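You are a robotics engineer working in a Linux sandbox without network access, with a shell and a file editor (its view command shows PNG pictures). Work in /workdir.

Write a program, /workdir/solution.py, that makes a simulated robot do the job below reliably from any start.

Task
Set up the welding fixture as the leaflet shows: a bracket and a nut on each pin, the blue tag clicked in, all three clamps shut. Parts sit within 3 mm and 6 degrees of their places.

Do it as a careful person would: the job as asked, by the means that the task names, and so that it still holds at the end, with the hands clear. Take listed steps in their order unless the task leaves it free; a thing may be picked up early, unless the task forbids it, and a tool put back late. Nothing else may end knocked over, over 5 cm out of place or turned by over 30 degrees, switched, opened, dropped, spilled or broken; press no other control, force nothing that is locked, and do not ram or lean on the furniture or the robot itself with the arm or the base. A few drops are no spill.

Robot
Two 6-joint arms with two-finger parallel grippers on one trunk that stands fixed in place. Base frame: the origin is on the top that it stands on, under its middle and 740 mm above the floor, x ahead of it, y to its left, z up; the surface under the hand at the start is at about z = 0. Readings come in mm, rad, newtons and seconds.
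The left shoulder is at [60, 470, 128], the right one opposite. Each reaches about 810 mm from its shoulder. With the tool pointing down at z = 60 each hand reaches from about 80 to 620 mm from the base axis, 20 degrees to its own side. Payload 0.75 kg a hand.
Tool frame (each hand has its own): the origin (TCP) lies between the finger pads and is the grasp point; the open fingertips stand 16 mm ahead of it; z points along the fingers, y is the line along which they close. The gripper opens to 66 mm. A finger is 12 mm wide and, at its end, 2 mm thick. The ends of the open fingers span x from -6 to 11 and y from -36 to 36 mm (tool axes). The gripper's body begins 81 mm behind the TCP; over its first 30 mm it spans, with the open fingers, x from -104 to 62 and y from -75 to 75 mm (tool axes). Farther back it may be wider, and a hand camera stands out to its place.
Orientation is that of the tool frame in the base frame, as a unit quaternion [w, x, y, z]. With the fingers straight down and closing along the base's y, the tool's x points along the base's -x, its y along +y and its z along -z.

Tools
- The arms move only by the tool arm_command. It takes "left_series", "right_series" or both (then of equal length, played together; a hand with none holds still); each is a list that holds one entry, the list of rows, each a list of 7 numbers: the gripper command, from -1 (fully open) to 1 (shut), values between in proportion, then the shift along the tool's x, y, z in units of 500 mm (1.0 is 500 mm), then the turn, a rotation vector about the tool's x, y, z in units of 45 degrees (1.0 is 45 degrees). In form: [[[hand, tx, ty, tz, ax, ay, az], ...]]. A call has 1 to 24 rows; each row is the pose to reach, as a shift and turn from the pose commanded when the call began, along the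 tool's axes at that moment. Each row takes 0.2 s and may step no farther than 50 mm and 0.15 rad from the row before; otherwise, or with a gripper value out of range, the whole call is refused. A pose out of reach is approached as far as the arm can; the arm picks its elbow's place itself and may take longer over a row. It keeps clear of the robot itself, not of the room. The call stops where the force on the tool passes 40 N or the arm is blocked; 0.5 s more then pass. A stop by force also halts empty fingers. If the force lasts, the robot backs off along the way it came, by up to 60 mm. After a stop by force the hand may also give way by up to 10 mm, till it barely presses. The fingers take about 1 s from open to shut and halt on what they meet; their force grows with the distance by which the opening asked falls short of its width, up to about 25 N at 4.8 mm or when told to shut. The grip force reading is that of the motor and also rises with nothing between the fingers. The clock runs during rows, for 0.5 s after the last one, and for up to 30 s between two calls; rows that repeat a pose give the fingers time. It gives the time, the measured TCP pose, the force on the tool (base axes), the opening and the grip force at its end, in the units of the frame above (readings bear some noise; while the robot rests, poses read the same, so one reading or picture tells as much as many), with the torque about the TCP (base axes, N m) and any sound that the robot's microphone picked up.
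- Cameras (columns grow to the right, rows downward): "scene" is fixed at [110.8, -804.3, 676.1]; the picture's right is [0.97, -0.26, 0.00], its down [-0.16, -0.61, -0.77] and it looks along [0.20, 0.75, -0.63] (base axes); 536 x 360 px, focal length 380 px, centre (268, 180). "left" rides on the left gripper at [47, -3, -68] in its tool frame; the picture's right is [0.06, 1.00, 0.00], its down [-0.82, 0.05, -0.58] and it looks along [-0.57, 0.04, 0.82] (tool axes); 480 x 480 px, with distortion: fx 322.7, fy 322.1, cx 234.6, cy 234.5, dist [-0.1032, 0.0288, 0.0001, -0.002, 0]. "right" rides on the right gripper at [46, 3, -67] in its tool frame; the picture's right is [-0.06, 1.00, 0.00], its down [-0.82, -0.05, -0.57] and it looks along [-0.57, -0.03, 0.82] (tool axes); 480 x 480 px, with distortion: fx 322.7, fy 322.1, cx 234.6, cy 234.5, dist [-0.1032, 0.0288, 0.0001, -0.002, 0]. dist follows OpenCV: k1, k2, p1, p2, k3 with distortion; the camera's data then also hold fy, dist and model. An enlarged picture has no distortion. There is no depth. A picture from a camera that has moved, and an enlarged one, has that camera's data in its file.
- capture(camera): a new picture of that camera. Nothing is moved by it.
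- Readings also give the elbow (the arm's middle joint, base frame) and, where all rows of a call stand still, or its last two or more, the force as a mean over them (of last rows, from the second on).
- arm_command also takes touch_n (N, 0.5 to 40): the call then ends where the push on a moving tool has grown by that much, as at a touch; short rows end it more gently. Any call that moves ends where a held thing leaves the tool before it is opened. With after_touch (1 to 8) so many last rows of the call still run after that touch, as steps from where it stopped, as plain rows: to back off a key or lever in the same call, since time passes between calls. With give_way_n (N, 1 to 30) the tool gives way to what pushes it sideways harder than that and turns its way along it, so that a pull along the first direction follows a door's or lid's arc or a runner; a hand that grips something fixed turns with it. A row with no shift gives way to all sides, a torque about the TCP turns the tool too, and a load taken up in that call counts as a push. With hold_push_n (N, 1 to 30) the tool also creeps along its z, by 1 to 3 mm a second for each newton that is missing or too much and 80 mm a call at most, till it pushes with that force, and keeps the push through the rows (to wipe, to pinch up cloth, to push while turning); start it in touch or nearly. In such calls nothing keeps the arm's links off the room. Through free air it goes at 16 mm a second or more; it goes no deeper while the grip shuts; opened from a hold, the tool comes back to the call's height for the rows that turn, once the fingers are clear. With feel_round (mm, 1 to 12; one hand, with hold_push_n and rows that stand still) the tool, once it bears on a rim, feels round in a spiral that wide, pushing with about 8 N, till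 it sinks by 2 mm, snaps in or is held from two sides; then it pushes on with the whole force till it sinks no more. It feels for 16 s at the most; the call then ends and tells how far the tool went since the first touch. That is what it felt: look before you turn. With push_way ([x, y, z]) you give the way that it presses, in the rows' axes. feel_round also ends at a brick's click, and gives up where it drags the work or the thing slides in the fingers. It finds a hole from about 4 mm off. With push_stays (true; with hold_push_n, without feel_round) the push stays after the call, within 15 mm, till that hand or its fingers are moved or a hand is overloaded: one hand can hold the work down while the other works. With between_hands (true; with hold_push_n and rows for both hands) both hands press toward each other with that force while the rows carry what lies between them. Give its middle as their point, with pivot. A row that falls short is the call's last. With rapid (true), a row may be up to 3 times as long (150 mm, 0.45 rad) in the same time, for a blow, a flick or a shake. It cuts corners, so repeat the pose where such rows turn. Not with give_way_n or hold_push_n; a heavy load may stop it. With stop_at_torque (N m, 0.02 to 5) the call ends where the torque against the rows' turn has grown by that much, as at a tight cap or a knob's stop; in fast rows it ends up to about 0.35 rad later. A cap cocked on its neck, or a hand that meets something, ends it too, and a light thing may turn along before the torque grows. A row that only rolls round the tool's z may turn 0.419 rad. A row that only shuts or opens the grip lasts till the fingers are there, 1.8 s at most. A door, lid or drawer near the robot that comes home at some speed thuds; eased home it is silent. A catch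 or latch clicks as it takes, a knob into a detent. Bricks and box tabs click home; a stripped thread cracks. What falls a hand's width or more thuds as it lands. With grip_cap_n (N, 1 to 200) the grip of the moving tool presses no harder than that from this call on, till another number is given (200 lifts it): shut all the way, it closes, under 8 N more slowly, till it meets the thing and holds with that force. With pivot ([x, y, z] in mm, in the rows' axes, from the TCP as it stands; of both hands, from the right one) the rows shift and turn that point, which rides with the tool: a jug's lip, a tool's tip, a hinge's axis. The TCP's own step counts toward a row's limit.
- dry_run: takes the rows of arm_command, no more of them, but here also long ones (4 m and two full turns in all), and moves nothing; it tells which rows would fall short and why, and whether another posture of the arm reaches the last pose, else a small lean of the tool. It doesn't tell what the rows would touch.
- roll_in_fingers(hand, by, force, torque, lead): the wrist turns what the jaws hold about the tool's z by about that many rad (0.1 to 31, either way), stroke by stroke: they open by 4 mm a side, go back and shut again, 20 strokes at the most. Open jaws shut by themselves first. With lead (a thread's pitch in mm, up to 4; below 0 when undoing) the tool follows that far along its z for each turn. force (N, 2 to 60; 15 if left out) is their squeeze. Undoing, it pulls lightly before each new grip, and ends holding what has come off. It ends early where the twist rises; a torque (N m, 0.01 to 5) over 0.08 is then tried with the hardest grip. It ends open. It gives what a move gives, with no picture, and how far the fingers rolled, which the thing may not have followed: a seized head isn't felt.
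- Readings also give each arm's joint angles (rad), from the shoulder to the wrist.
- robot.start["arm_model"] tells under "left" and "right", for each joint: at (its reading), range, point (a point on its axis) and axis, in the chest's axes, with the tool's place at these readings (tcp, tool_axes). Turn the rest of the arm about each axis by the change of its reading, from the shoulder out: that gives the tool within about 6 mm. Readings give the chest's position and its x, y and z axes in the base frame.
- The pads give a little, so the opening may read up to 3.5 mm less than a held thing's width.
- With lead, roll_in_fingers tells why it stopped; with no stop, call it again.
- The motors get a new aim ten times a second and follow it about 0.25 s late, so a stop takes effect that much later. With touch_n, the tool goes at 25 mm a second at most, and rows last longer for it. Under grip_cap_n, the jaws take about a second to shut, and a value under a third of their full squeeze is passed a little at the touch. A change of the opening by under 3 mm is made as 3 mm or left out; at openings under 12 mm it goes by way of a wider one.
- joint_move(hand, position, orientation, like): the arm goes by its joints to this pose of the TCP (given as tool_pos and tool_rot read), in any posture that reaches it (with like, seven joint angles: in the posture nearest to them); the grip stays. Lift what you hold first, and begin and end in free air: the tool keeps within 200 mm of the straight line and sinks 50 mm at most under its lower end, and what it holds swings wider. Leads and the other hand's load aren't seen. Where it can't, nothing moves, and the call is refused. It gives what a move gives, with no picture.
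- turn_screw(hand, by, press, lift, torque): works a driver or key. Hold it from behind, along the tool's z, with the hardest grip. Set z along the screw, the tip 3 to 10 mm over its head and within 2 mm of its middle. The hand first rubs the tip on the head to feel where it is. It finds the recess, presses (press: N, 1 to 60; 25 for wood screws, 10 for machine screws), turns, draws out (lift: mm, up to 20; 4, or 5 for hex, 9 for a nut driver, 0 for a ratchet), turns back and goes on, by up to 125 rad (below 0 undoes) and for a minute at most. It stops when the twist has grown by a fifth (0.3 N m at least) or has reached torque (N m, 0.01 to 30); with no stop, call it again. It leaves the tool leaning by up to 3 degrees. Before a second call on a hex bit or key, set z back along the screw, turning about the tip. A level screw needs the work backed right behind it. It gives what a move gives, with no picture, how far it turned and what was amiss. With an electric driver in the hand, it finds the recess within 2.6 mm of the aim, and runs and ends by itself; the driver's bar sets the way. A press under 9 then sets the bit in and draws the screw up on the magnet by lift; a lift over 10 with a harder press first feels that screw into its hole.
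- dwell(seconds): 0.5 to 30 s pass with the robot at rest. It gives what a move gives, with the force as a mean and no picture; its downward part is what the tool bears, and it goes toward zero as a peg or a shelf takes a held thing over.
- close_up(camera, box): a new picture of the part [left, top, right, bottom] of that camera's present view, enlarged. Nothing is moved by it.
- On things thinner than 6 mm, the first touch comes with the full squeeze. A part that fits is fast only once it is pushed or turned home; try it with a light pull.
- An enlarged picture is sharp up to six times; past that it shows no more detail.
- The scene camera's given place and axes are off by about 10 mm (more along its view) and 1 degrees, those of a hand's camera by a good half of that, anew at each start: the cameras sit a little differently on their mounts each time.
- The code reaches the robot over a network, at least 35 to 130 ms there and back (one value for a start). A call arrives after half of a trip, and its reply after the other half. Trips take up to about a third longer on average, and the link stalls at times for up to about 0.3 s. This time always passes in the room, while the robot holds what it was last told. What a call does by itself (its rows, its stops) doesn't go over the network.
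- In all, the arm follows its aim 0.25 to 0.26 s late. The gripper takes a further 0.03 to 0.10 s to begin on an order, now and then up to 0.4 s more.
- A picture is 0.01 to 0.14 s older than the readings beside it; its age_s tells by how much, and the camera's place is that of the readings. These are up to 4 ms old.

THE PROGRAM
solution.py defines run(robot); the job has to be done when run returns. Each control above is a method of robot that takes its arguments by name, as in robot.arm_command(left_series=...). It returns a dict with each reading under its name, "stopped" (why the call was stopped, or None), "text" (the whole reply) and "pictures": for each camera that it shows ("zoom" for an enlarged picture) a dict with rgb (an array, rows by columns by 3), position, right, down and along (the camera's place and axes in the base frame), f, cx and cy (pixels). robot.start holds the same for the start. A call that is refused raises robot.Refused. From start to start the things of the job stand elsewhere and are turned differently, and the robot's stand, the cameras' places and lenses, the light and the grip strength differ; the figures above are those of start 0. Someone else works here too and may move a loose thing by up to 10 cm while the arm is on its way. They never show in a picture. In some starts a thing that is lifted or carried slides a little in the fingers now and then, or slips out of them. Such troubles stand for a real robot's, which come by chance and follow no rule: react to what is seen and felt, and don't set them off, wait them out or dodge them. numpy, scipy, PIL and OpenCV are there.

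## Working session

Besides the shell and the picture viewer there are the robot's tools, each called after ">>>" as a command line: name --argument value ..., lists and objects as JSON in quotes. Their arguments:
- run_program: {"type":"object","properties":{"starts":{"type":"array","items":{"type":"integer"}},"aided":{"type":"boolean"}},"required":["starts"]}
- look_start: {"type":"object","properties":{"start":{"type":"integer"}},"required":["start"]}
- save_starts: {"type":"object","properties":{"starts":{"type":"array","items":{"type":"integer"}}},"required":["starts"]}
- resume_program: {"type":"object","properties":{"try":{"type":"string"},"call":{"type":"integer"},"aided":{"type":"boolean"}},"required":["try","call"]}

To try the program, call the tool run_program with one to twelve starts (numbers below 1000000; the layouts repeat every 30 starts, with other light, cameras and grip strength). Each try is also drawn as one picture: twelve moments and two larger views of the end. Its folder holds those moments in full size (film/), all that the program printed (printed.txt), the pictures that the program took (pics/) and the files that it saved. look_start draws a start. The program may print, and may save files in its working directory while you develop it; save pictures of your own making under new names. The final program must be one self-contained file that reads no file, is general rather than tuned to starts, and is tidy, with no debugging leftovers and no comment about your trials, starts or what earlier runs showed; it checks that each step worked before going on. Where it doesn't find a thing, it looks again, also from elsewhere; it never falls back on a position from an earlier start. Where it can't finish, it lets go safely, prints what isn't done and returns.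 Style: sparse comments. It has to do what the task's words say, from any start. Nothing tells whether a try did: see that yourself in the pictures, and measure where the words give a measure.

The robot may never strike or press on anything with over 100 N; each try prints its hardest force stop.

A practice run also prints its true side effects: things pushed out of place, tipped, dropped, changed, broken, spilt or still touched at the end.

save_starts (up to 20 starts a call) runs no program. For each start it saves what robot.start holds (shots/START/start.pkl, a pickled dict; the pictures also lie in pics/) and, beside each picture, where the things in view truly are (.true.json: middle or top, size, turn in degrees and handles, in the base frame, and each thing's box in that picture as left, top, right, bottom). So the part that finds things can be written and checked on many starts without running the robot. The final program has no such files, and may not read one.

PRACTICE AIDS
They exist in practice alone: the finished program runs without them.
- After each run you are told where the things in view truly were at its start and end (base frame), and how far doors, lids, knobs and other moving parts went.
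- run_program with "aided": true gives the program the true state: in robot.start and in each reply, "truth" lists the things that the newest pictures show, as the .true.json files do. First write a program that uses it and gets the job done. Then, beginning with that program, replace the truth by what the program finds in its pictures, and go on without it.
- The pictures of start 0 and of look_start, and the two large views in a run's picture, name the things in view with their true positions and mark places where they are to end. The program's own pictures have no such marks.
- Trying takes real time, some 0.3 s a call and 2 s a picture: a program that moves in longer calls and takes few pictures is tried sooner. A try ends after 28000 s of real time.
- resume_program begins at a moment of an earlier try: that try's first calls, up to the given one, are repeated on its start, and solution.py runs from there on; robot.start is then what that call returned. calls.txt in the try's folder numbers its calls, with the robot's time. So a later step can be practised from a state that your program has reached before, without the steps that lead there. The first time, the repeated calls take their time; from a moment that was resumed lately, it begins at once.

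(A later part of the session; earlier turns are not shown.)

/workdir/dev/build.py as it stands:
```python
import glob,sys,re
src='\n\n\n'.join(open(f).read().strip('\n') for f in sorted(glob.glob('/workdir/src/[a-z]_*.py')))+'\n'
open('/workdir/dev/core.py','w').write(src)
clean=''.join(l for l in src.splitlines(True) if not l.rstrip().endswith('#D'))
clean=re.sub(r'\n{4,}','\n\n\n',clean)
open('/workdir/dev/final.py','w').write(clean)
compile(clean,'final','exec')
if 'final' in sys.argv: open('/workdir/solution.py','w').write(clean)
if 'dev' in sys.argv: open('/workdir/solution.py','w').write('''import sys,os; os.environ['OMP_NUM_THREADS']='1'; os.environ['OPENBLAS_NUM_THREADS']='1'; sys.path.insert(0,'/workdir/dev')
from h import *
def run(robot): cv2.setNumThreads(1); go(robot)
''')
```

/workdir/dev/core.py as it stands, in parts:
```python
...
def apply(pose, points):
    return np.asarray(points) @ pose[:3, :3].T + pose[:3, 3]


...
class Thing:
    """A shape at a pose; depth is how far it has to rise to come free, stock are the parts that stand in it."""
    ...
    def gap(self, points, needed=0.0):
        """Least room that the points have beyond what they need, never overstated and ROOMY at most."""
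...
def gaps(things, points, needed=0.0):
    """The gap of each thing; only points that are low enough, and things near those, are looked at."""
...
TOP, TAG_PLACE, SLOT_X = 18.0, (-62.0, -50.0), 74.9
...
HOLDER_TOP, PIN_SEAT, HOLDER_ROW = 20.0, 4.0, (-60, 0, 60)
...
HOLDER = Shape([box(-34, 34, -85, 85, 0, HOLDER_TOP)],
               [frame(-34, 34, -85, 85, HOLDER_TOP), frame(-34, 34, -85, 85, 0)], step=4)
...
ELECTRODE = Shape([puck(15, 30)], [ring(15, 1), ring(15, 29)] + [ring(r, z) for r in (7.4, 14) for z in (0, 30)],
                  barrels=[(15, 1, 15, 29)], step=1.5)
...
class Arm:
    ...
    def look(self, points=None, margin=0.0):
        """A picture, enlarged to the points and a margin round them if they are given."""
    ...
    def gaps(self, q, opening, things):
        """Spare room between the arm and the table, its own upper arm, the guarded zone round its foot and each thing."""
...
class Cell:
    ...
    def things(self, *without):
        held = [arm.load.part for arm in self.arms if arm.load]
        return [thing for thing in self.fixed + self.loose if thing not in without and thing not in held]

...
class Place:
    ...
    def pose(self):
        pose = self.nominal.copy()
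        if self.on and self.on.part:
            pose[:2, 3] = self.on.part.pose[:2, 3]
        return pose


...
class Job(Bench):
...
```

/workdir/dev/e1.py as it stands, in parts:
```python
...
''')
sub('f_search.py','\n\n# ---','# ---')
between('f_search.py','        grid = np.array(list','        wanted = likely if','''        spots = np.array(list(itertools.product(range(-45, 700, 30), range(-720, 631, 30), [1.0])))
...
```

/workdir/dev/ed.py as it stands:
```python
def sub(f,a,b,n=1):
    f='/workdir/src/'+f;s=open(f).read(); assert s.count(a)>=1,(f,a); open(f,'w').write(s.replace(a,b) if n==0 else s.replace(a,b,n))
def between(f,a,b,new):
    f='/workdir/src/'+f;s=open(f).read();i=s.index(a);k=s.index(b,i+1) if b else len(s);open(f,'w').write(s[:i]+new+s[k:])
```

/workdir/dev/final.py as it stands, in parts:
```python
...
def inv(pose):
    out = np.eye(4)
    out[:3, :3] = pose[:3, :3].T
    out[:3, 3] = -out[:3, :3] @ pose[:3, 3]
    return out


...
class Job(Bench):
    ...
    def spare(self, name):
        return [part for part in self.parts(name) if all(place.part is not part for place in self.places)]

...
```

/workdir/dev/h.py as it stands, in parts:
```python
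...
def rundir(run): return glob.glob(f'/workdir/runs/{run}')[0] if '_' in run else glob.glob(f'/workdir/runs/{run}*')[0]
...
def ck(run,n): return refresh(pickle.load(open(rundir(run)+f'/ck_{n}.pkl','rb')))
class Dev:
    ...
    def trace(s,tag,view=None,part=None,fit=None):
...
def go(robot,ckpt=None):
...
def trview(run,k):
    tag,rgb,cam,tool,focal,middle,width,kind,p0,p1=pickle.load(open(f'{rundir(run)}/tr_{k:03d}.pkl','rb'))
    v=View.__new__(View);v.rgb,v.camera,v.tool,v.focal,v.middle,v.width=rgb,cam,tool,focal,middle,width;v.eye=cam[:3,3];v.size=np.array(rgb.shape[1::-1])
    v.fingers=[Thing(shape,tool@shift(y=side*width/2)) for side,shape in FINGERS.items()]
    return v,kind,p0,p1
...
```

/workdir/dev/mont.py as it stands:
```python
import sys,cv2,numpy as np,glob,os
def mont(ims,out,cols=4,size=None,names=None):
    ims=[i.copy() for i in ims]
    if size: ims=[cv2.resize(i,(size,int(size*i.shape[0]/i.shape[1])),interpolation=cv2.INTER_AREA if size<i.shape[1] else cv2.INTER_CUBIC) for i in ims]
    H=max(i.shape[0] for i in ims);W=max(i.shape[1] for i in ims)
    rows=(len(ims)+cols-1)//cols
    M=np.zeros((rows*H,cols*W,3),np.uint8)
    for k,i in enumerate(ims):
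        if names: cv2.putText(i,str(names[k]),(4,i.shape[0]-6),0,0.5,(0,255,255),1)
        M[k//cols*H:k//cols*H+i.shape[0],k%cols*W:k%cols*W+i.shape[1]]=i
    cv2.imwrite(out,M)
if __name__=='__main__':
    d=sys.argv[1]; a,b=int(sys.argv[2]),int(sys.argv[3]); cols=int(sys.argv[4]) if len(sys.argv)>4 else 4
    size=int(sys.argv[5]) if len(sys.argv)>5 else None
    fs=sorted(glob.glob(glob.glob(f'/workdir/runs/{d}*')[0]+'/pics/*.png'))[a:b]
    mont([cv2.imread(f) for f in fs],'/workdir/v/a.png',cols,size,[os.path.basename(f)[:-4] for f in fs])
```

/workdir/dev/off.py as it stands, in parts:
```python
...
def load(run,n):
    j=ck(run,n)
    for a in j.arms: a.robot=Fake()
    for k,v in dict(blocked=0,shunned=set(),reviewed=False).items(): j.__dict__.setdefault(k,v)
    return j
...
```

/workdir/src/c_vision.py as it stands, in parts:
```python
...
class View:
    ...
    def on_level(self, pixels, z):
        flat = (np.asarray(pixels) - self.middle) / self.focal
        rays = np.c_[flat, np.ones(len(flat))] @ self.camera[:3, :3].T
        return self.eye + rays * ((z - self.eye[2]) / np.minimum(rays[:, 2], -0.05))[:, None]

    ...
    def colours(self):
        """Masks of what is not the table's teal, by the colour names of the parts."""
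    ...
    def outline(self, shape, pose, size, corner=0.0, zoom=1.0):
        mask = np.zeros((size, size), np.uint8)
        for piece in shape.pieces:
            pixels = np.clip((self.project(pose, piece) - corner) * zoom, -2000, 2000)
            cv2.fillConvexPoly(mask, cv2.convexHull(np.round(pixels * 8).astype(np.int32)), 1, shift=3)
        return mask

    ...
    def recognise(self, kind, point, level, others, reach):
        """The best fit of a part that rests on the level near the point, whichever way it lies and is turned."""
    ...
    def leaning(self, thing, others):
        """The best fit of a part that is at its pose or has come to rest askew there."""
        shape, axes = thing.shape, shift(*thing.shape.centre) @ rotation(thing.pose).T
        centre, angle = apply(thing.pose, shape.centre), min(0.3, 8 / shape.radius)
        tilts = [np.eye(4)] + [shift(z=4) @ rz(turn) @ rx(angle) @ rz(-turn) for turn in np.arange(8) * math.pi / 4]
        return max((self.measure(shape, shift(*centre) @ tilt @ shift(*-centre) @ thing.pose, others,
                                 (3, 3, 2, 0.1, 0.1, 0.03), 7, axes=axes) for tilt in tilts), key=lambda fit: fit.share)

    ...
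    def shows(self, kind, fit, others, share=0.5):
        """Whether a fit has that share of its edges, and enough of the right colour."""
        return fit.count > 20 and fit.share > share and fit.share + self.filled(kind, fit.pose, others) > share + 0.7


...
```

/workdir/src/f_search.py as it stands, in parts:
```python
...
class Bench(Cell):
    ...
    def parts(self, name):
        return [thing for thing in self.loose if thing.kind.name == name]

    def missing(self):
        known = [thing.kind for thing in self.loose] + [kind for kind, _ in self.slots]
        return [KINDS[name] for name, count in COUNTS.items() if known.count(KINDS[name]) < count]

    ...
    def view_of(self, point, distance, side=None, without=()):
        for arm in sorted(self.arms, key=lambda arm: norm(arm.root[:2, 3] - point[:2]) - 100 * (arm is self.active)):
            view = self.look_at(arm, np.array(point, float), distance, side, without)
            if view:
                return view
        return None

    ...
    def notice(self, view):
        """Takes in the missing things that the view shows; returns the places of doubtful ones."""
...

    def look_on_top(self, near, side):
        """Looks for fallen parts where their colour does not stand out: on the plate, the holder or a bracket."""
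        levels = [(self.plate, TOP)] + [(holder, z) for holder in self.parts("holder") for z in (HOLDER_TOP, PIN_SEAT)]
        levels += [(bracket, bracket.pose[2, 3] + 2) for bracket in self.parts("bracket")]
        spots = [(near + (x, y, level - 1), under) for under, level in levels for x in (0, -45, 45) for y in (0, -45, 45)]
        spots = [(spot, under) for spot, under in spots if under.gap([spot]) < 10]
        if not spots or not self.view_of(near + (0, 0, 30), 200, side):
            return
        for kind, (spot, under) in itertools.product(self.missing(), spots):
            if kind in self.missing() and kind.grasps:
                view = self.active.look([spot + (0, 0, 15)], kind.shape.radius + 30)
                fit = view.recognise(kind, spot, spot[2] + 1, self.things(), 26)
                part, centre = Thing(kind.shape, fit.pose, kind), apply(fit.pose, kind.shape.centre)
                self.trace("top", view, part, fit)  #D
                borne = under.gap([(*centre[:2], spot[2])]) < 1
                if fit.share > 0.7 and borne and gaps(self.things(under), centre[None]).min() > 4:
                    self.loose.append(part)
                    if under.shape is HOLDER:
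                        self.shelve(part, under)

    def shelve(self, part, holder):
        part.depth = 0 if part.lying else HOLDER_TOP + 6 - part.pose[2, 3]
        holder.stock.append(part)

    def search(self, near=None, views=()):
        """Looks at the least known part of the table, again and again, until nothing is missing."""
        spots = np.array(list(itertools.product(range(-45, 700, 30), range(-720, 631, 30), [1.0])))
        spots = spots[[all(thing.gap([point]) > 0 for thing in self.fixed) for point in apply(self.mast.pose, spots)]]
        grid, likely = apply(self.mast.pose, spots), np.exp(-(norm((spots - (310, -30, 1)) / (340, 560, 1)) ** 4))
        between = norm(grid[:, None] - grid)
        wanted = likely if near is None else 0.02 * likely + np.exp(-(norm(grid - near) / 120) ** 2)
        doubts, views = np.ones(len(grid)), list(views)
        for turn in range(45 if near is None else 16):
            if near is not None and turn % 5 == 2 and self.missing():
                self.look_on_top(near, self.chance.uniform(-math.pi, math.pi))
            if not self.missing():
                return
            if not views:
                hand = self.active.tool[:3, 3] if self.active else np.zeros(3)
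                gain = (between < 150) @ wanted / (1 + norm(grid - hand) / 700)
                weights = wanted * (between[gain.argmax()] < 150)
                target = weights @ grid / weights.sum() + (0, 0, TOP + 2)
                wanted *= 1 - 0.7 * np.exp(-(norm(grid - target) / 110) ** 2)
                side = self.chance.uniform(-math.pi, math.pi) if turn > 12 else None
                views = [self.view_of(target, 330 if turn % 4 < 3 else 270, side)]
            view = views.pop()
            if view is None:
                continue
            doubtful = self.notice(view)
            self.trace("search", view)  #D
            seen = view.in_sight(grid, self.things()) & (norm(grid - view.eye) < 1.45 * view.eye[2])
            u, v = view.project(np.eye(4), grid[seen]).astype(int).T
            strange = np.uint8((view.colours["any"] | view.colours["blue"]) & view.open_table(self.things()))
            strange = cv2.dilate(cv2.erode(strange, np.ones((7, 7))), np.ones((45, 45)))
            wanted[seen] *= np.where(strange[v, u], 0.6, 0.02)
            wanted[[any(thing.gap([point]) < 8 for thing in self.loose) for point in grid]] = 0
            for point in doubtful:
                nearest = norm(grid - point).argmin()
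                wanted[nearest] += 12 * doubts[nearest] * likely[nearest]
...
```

View /workdir/v/a.png

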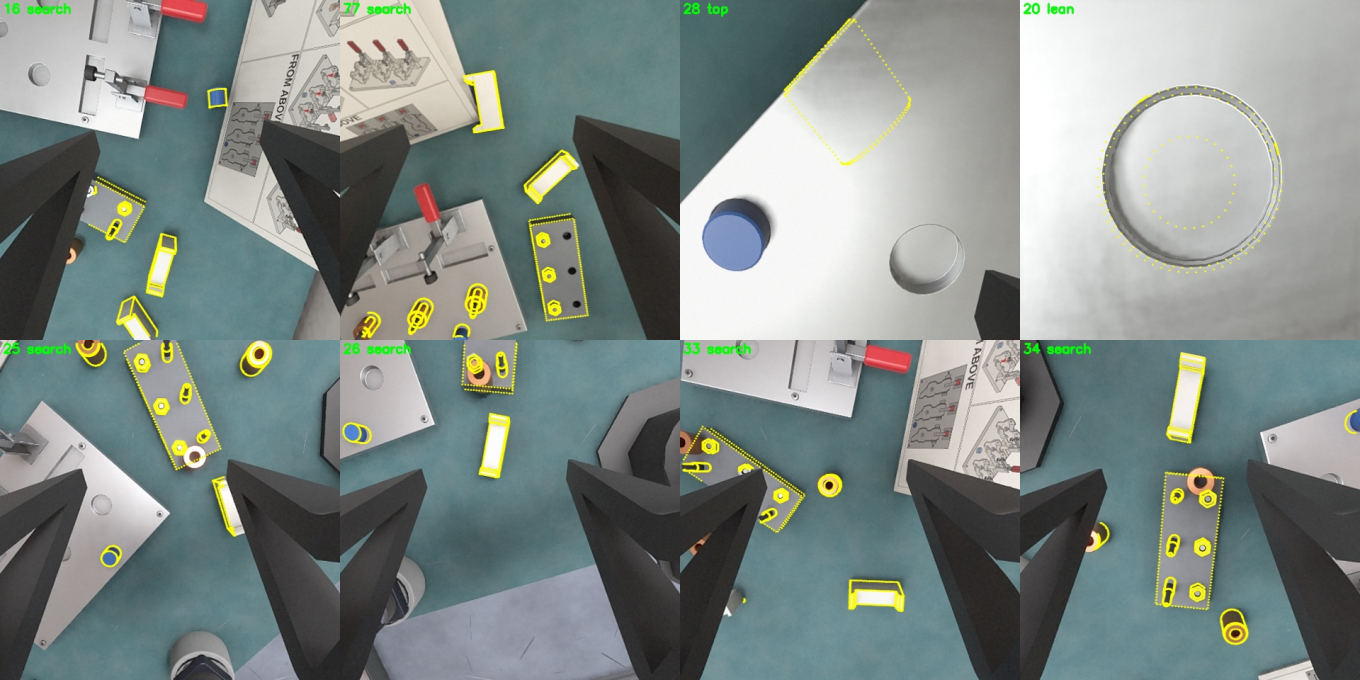

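```bash
cd /workdir/dev; awk '$1>=386 && $1<=494 && $3=="top"{print $2,$(NF-2),$(NF-1)}' ../runs/054_start2/trace.txt | tr '\n' ';'; python3 - <<'E'
from ed import *
between('f_search.py','''    def look_on_top(''','''    def shelve(''','''    def ledges(self):
        """What a falling part may land on above the table, and at what height."""
        return ([(self.plate, TOP)] + [(bracket, bracket.pose[2, 3] + 2) for bracket in self.parts("bracket")]
                + [(holder, level) for holder in self.parts("holder") for level in (HOLDER_TOP, PIN_SEAT)])

    def stray(self, view):
        """A spot on a ledge where the view shows the telling colour of a missing part, if there is one."""
        for kind in (kind for kind in self.missing() if kind.colour in ("blue", "copper")):
            mask = np.uint8(view.colours[kind.colour])
            for part in self.parts(kind.name):
                mask[cv2.dilate(view.outline(kind.shape, part.pose, len(mask)), np.ones((9, 9))) > 0] = 0
            for pixel in cv2.connectedComponentsWithStats(cv2.erode(mask, np.ones((5, 5))))[3][1:]:
                for under, level in self.ledges():
                    spot = view.on_level([pixel], level + kind.width / 2)[0] * (1, 1, 0)
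                    if under.gap([spot + (0, 0, level - 1)]) < 5:
                        return spot
        return None

    def look_on_top(self, near, side):
        """Looks for fallen parts on the ledges, where most do not stand out by their colour."""
        spots = [(near + (x, y, level - 1), under)
                 for x, y in itertools.product((0, -45, 45), repeat=2) for under, level in self.ledges()]
        spots = [(spot, under) for spot, under in spots if under.gap([spot]) < 10]
        if not spots or not self.view_of(near + (0, 0, 65), 170, side):
            return
        for kind, (spot, under) in itertools.product(self.missing(), spots):
            if kind in self.missing() and kind.grasps:
                view = self.active.look([spot + (0, 0, 15)], kind.shape.radius + 30)
                fit = view.recognise(kind, spot, spot[2] + 1, self.things(), 26)
                if 0.3 < fit.share < 0.7:
                    fit = view.leaning(Thing(kind.shape, fit.pose), self.things())
                part, centre = Thing(kind.shape, fit.pose, kind), apply(fit.pose, kind.shape.centre)
                self.trace("top", view, part, fit)  #D
                if (fit.count > 55 and view.shows(kind, fit, self.things(), 0.7) and under.gap([(*centre[:2], spot[2])]) < 3
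                        and gaps(self.things(under), centre[None]).min() > 4):
                    self.loose.append(part)
                    if under.shape is HOLDER:
                        self.shelve(part, under)

''')
sub('f_search.py','''        doubts, views = np.ones(len(grid)), list(views)
''','''        doubts, views, stray = np.ones(len(grid)), list(views), None
''')
sub('f_search.py','''                self.look_on_top(near, self.chance.uniform(-math.pi, math.pi))
''','''                self.look_on_top(near if stray is None else stray, self.chance.uniform(-math.pi, math.pi))
                stray = None
''')
sub('f_search.py','''            doubtful = self.notice(view)
''','''            doubtful = self.notice(view)
            stray = self.stray(view) if stray is None else stray
''')
E
python3 build.py; cat > t4.py <<'E'
from h import *
for run,a,b in (('054_start2',386,494),('054_start18',190,319),('054_start0',144,152)):
    L=open(rundir(run)+'/trace.txt').read().splitlines()
    n=[int(l.split()[0]) for l in L if 'ckpt step' in l and a<=int(l.split()[0])][0]
    j=ck(run,n);print(run,j.last_seen,[k.name for k in j.missing()])
    for l in L:
        if ' search ' in l and a<int(l.split()[0])<b:
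            s=j.stray(trview(run,int(l.split()[1][1:]))[0]);print(None if s is None else s[:2].round(),end=' ')
    print()
    if run=='054_start2':
        for l in L:
            if ' top ' in l and a<int(l.split()[0])<b and float(l.split()[-2])>.5:
                v,kind,p0,p1=trview(run,int(l.split()[1][1:]))
                f=v.leaning(Thing(ELECTRODE,p1),j.things());print(l.split()[1],l.split()[-3],round(f.share,2),f.count,apply(f.pose,ELECTRODE.centre),f.pose[:3,2])
E
python3 t4.py
```

```text
#27 0.22 0.12;#28 0.25 0.00;#29 0.31 0.00;#30 0.25 0.25;#31 0.29 0.08;#32 0.16 0.01;#38 0.13 0.27;#39 0.23 0.00;#40 0.40 0.56;#41 0.31 0.00;#42 0.24 0.00;#43 0.00 0.00;#49 0.18 0.00;#50 0.17 0.00;#51 0.19 0.00;#52 0.26 0.00;#53 0.15 0.40;#54 0.54 0.19;054_start2 [ -19.46 -157.62    0.  ] ['electrode']
[ -59. -246.] [ -49. -240.] [ -54. -241.] [ -54. -240.] [ -55. -240.] None None [ -54. -241.] None None [ -53. -235.] None None None None [ -53. -245.] 
#40 0.40 0.56 228 [ -70.3  -140.97   32.54] [ 1.   -0.    0.04]
054_start18 [-23.99 -31.39   0.  ] ['electrode']
[ -66. -122.] None [ -60. -132.] None None None None [ -66. -126.] None None None None [ -57. -132.] None None None 
054_start0 [  63.25 -132.17    0.  ] ['tag']
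None 
```

```bash
cd /workdir/dev; grep "ckpt step" ../runs/054_start18/trace.txt | awk '$1>=190' | head -1;  grep "ckpt step" ../runs/054_start2/trace.txt | awk '$1>=386' | head -1; cat > ../solution.py <<'E'
import sys,os; os.environ['OMP_NUM_THREADS']='1'; os.environ['OPENBLAS_NUM_THREADS']='1'; sys.path.insert(0,'/workdir/dev')
from h import *
def run(robot):
    cv2.setNumThreads(1)
    run,n=('054_start18',191) if 'start18' in os.getcwd() else ('054_start2',387)
    filled=sum(bool(p.part) for p in ck(run,n).places)
    und=Job.undone
    Job.undone=lambda j:und(j) if sum(bool(p.part) for p in j.places)==filled and j.setbacks<4 else []
    Job.review=lambda j:setattr(j,'reviewed',True)
    go(robot,(run,n))
E
```

```text
191 ckpt step
387 ckpt step
```

>>> resume_program --try "054_start18" --call 191

```text
start 18: the program ran to its end; ended at 446 s after 50 calls; force stops 0; side effects: none; picture: runs/055_start18/film.png
truly, at the start (base frame, mm): copper electrode middle [170.0, -169.0, 15.0], turned 2.0 degrees; black locating pin middle [268.0, -207.0, 31.0], turned -94.0 degrees; white rest block middle [50.0, -212.0, 21.0], turned -19.0 degrees; bracket blank middle [65.0, 153.0, 17.0], turned -115.0 degrees; weld nut middle [270.0, -171.0, 24.0], turned -94.0 degrees; copper electrode middle [456.0, -213.0, 15.0], turned 150.0 degrees; black locating pin middle [328.0, -212.0, 31.0], turned -94.0 degrees; white rest block middle [374.0, -427.0, 21.0], turned -85.0 degrees; bracket blank middle [342.0, 359.0, 17.0], turned -97.0 degrees; weld nut middle [330.0, -176.0, 24.0], turned -94.0 degrees; copper electrode middle [478.0, -15.0, 15.0], turned -7.0 degrees; black locating pin middle [387.0, -216.0, 31.0], turned -94.0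 degrees; white rest block middle [406.0, -356.0, 21.0], turned 180.0 degrees; bracket blank middle [464.0, 340.0, 17.0], turned 92.0 degrees; weld nut middle [390.0, -180.0, 24.0], turned -94.0 degrees; middle red clamp middle [454.0, 50.0, 79.0], turned to 90.0 degrees (shut 0.0, open 90.0)
truly, at the end (base frame, mm): copper electrode middle [236.0, -83.0, 33.0], turned -9.0 degrees; black locating pin middle [268.0, -207.0, 31.0], turned -94.0 degrees; white rest block middle [50.0, -212.0, 21.0], turned -19.0 degrees; bracket blank middle [65.0, 153.0, 17.0], turned -115.0 degrees; copper electrode middle [456.0, -213.0, 15.0], turned 150.0 degrees; black locating pin middle [328.0, -212.0, 31.0], turned -94.0 degrees; white rest block middle [374.0, -427.0, 21.0], turned -85.0 degrees; bracket blank middle [342.0, 359.0, 17.0], turned -97.0 degrees; copper electrode middle [295.0, 149.0, 23.0], turned 9.0 degrees; black locating pin middle [387.0, -216.0, 31.0], turned -94.0 degrees; white rest block middle [406.0, -356.0, 21.0], turned 180.0 degrees; bracket blank middle [464.0, 340.0, 17.0], turned 92.0 degrees; weld nut middle [390.0, -180.0, 24.0], turned -94.0 degrees; blue data tag middle [233.0, 0.0, 21.0], turned 68.0 degrees; pin and nut holder middle [329.0, -194.0, 13.0], turned -94.0 degrees; left red clamp middle [454.0, 150.0, 79.0], turned to 90.0 degrees (shut 0.0, open 90.0)
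truly, parts that move: middle red clamp turns from 0 (shut) to 90 (open) degrees: 90 at the start, 90 to 90 on the way, 90 at the end; left red clamp turns from 0 (shut) to 90 (open) degrees: 90 at the start, 90 to 90 on the way, 90 at the end; right red clamp turns from 0 (shut) to 90 (open) degrees: 90 at the start, 90 to 90 on the way, 90 at the end
[]
```

>>> resume_program --try "054_start2" --call 387

```text
start 2: the program ran to its end; ended at 518 s after 40 calls; force stops 0; side effects: none; picture: runs/056_start2/film.png
truly, at the start (base frame, mm): copper electrode middle [153.0, -367.0, 15.0], turned -147.0 degrees; black locating pin middle [249.0, -272.0, 31.0], turned -114.0 degrees; white rest block middle [542.0, -411.0, 21.0], turned 10.0 degrees; bracket blank middle [174.0, 325.0, 17.0], turned -101.0 degrees; weld nut middle [263.0, -239.0, 24.0], turned -114.0 degrees; copper electrode middle [266.0, -391.0, 15.0], turned 103.0 degrees; black locating pin middle [304.0, -296.0, 31.0], turned -114.0 degrees; white rest block middle [295.0, -495.0, 21.0], turned 36.0 degrees; bracket blank middle [276.0, 279.0, 17.0], turned -94.0 degrees; weld nut middle [318.0, -263.0, 24.0], turned -114.0 degrees; copper electrode middle [437.0, -257.0, 15.0], turned 67.0 degrees; black locating pin middle [359.0, -320.0, 31.0], turned -114.0 degrees; white rest block middle [153.0, -229.0, 21.0], turned -30.0 degrees; bracket blank middle [522.0, 298.0, 17.0], turned 160.0 degrees; weld nut middle [373.0, -287.0, 24.0], turned -114.0 degrees; blue data tag middle [342.0, -404.0, 13.0], turned -59.0 degrees
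truly, at the end (base frame, mm): copper electrode middle [295.0, 101.0, 23.0], turned -139.0 degrees; black locating pin middle [249.0, -272.0, 31.0], turned -114.0 degrees; white rest block middle [542.0, -411.0, 21.0], turned 10.0 degrees; bracket blank middle [174.0, 325.0, 17.0], turned -101.0 degrees; weld nut middle [264.0, -239.0, 24.0], turned -113.0 degrees; copper electrode middle [266.0, -391.0, 15.0], turned 103.0 degrees; black locating pin middle [304.0, -296.0, 31.0], turned -114.0 degrees; white rest block middle [295.0, -495.0, 21.0], turned 36.0 degrees; bracket blank middle [276.0, 279.0, 17.0], turned -94.0 degrees; weld nut middle [318.0, -263.0, 24.0], turned -114.0 degrees; copper electrode middle [437.0, -257.0, 15.0], turned 67.0 degrees; black locating pin middle [358.0, -320.0, 31.0], turned -114.0 degrees; white rest block middle [153.0, -229.0, 21.0], turned -30.0 degrees; bracket blank middle [522.0, 298.0, 17.0], turned 160.0 degrees; weld nut middle [373.0, -287.0, 24.0], turned -114.0 degrees; blue data tag middle [233.0, -50.0, 21.0], turned 103.0 degrees
[]
```

```bash
cd /workdir/runs; for r in 055_start18 056_start2; do echo == $r; grep -v -E "ckpt|land|press|down|over" $r/trace.txt | cut -c1-90 | head -24; done
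```

```text
== 055_start18
197 #1 lean electrode r [-1.2 -1.8 -2.3 -3.1 3.6 -0.0] 153 0.54 0.00 x4.9
200 #2 search r ['electrode']
204 #3 search l ['electrode']
210 #4 top electrode r [-0.0 0.0 0.0 0.0 0.0 0.0] 224 0.95 0.89 x2.6
210 move electrode left True 2.35 17
214 #5 take electrode l [-0.4 0.1 0.4 -0.0 -0.0 0.0] 224 0.82 0.72 x3.8
217 #6 take electrode l [-0.2 0.0 -0.0 -0.0 -0.0 0.0] 225 0.90 0.80 x2.7
220   grip electrode [1.6 0.3 0.7 0.2 0.3 0.1] 29.2
225 #7 load electrode l [1.0 0.3 1.6 -0.1 -0.9 -0.0] 226 0.85 1.00 x2.0
225 #8 under  l [0.6 -0.6 0.0 -0.0 -0.0 -0.0] 63 0.75 None x2.0
228 #9 load electrode l [-0.4 -0.1 -0.4 -0.1 0.1 -0.0] 226 0.88 1.00 x2.2
228 #10 under  l [-0.1 0.3 0.0 0.0 0.0 -0.0] 46 0.83 None x2.2
238 #11 take electrode l [0.2 -0.2 0.9 -0.0 -0.0 -0.0] 181 0.93 0.97 x3.0
238   proud 1.1082231830748186
== 056_start2
391 #1 search r ['electrode']
394 #2 search r ['electrode']
400 #3 top electrode r [0.0 0.0 0.0 0.0 0.0 0.0] 222 0.92 0.75 x2.5
400 move electrode right True 0.45 17
403 #4 take holder r [-0.4 -0.1 -0.0 0.0 0.0 -0.0] 30 0.93 1.00 x1.6
405 #5 take electrode r [-0.5 0.6 0.4 0.0 0.0 0.0] 222 0.96 0.91 x3.5
408 #6 take electrode r [0.2 -0.0 0.1 -0.0 0.0 0.0] 227 0.95 1.00 x3.0
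410   grip electrode [0.8 -0.5 -0.7 -0.1 0.2 0.2] 28.8
414 #7 load electrode r [0.2 0.4 0.5 -0.1 -0.3 -0.0] 230 0.91 1.00 x2.1
414 #8 under  r [-0.8 0.0 0.0 -0.0 -0.0 -0.0] 73 1.00 None x2.1
417 #9 load electrode r [-0.3 -0.1 -0.5 -0.1 0.1 -0.0] 229 0.93 1.00 x2.6
417 #10 under  r [0.2 0.1 0.0 -0.0 -0.0 -0.0] 44 1.00 None x2.6
424 #11 take electrode r [0.4 0.8 0.4 -0.0 -0.0 0.0] 179 0.90 1.00 x3.4
424   proud 0.48933234176347895
```

```bash
cd /workdir/dev; python3 - <<'E'
from h import *
log=pickle.load(open(rundir('055_start18')+'/log.pkl','rb'))
print('tool at grip',log[220-191][2]['left_tool_pos'])
n=max(int(p.split('_')[-1][:-4]) for p in glob.glob(rundir('055_start18')+'/ck_*'))
j=ck('055_start18',n);b=inv(j.arms[0].base_frame)
print([(apply(b@p.pose,ELECTRODE.centre).round(),p.lying) for p in j.spare('electrode')])
E
python3 names.py final.py
```

```text
tool at grip [476.9, -18.7, 30.4]
[(array([ 440., -223.,   15.]), np.False_), (array([224., -85.,  34.]), np.False_)]
unused globals ['__doc__', 'run']
attrs never read []
attrs never set []
long lines [] lines 2029
```

```bash
cd /workdir/dev; python3 build.py dev; cp -r ../src ../src_bak_1315; cat ../solution.py
```

```text
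import sys,os; os.environ['OMP_NUM_THREADS']='1'; os.environ['OPENBLAS_NUM_THREADS']='1'; sys.path.insert(0,'/workdir/dev')
from h import *
def run(robot): cv2.setNumThreads(1); go(robot)
```

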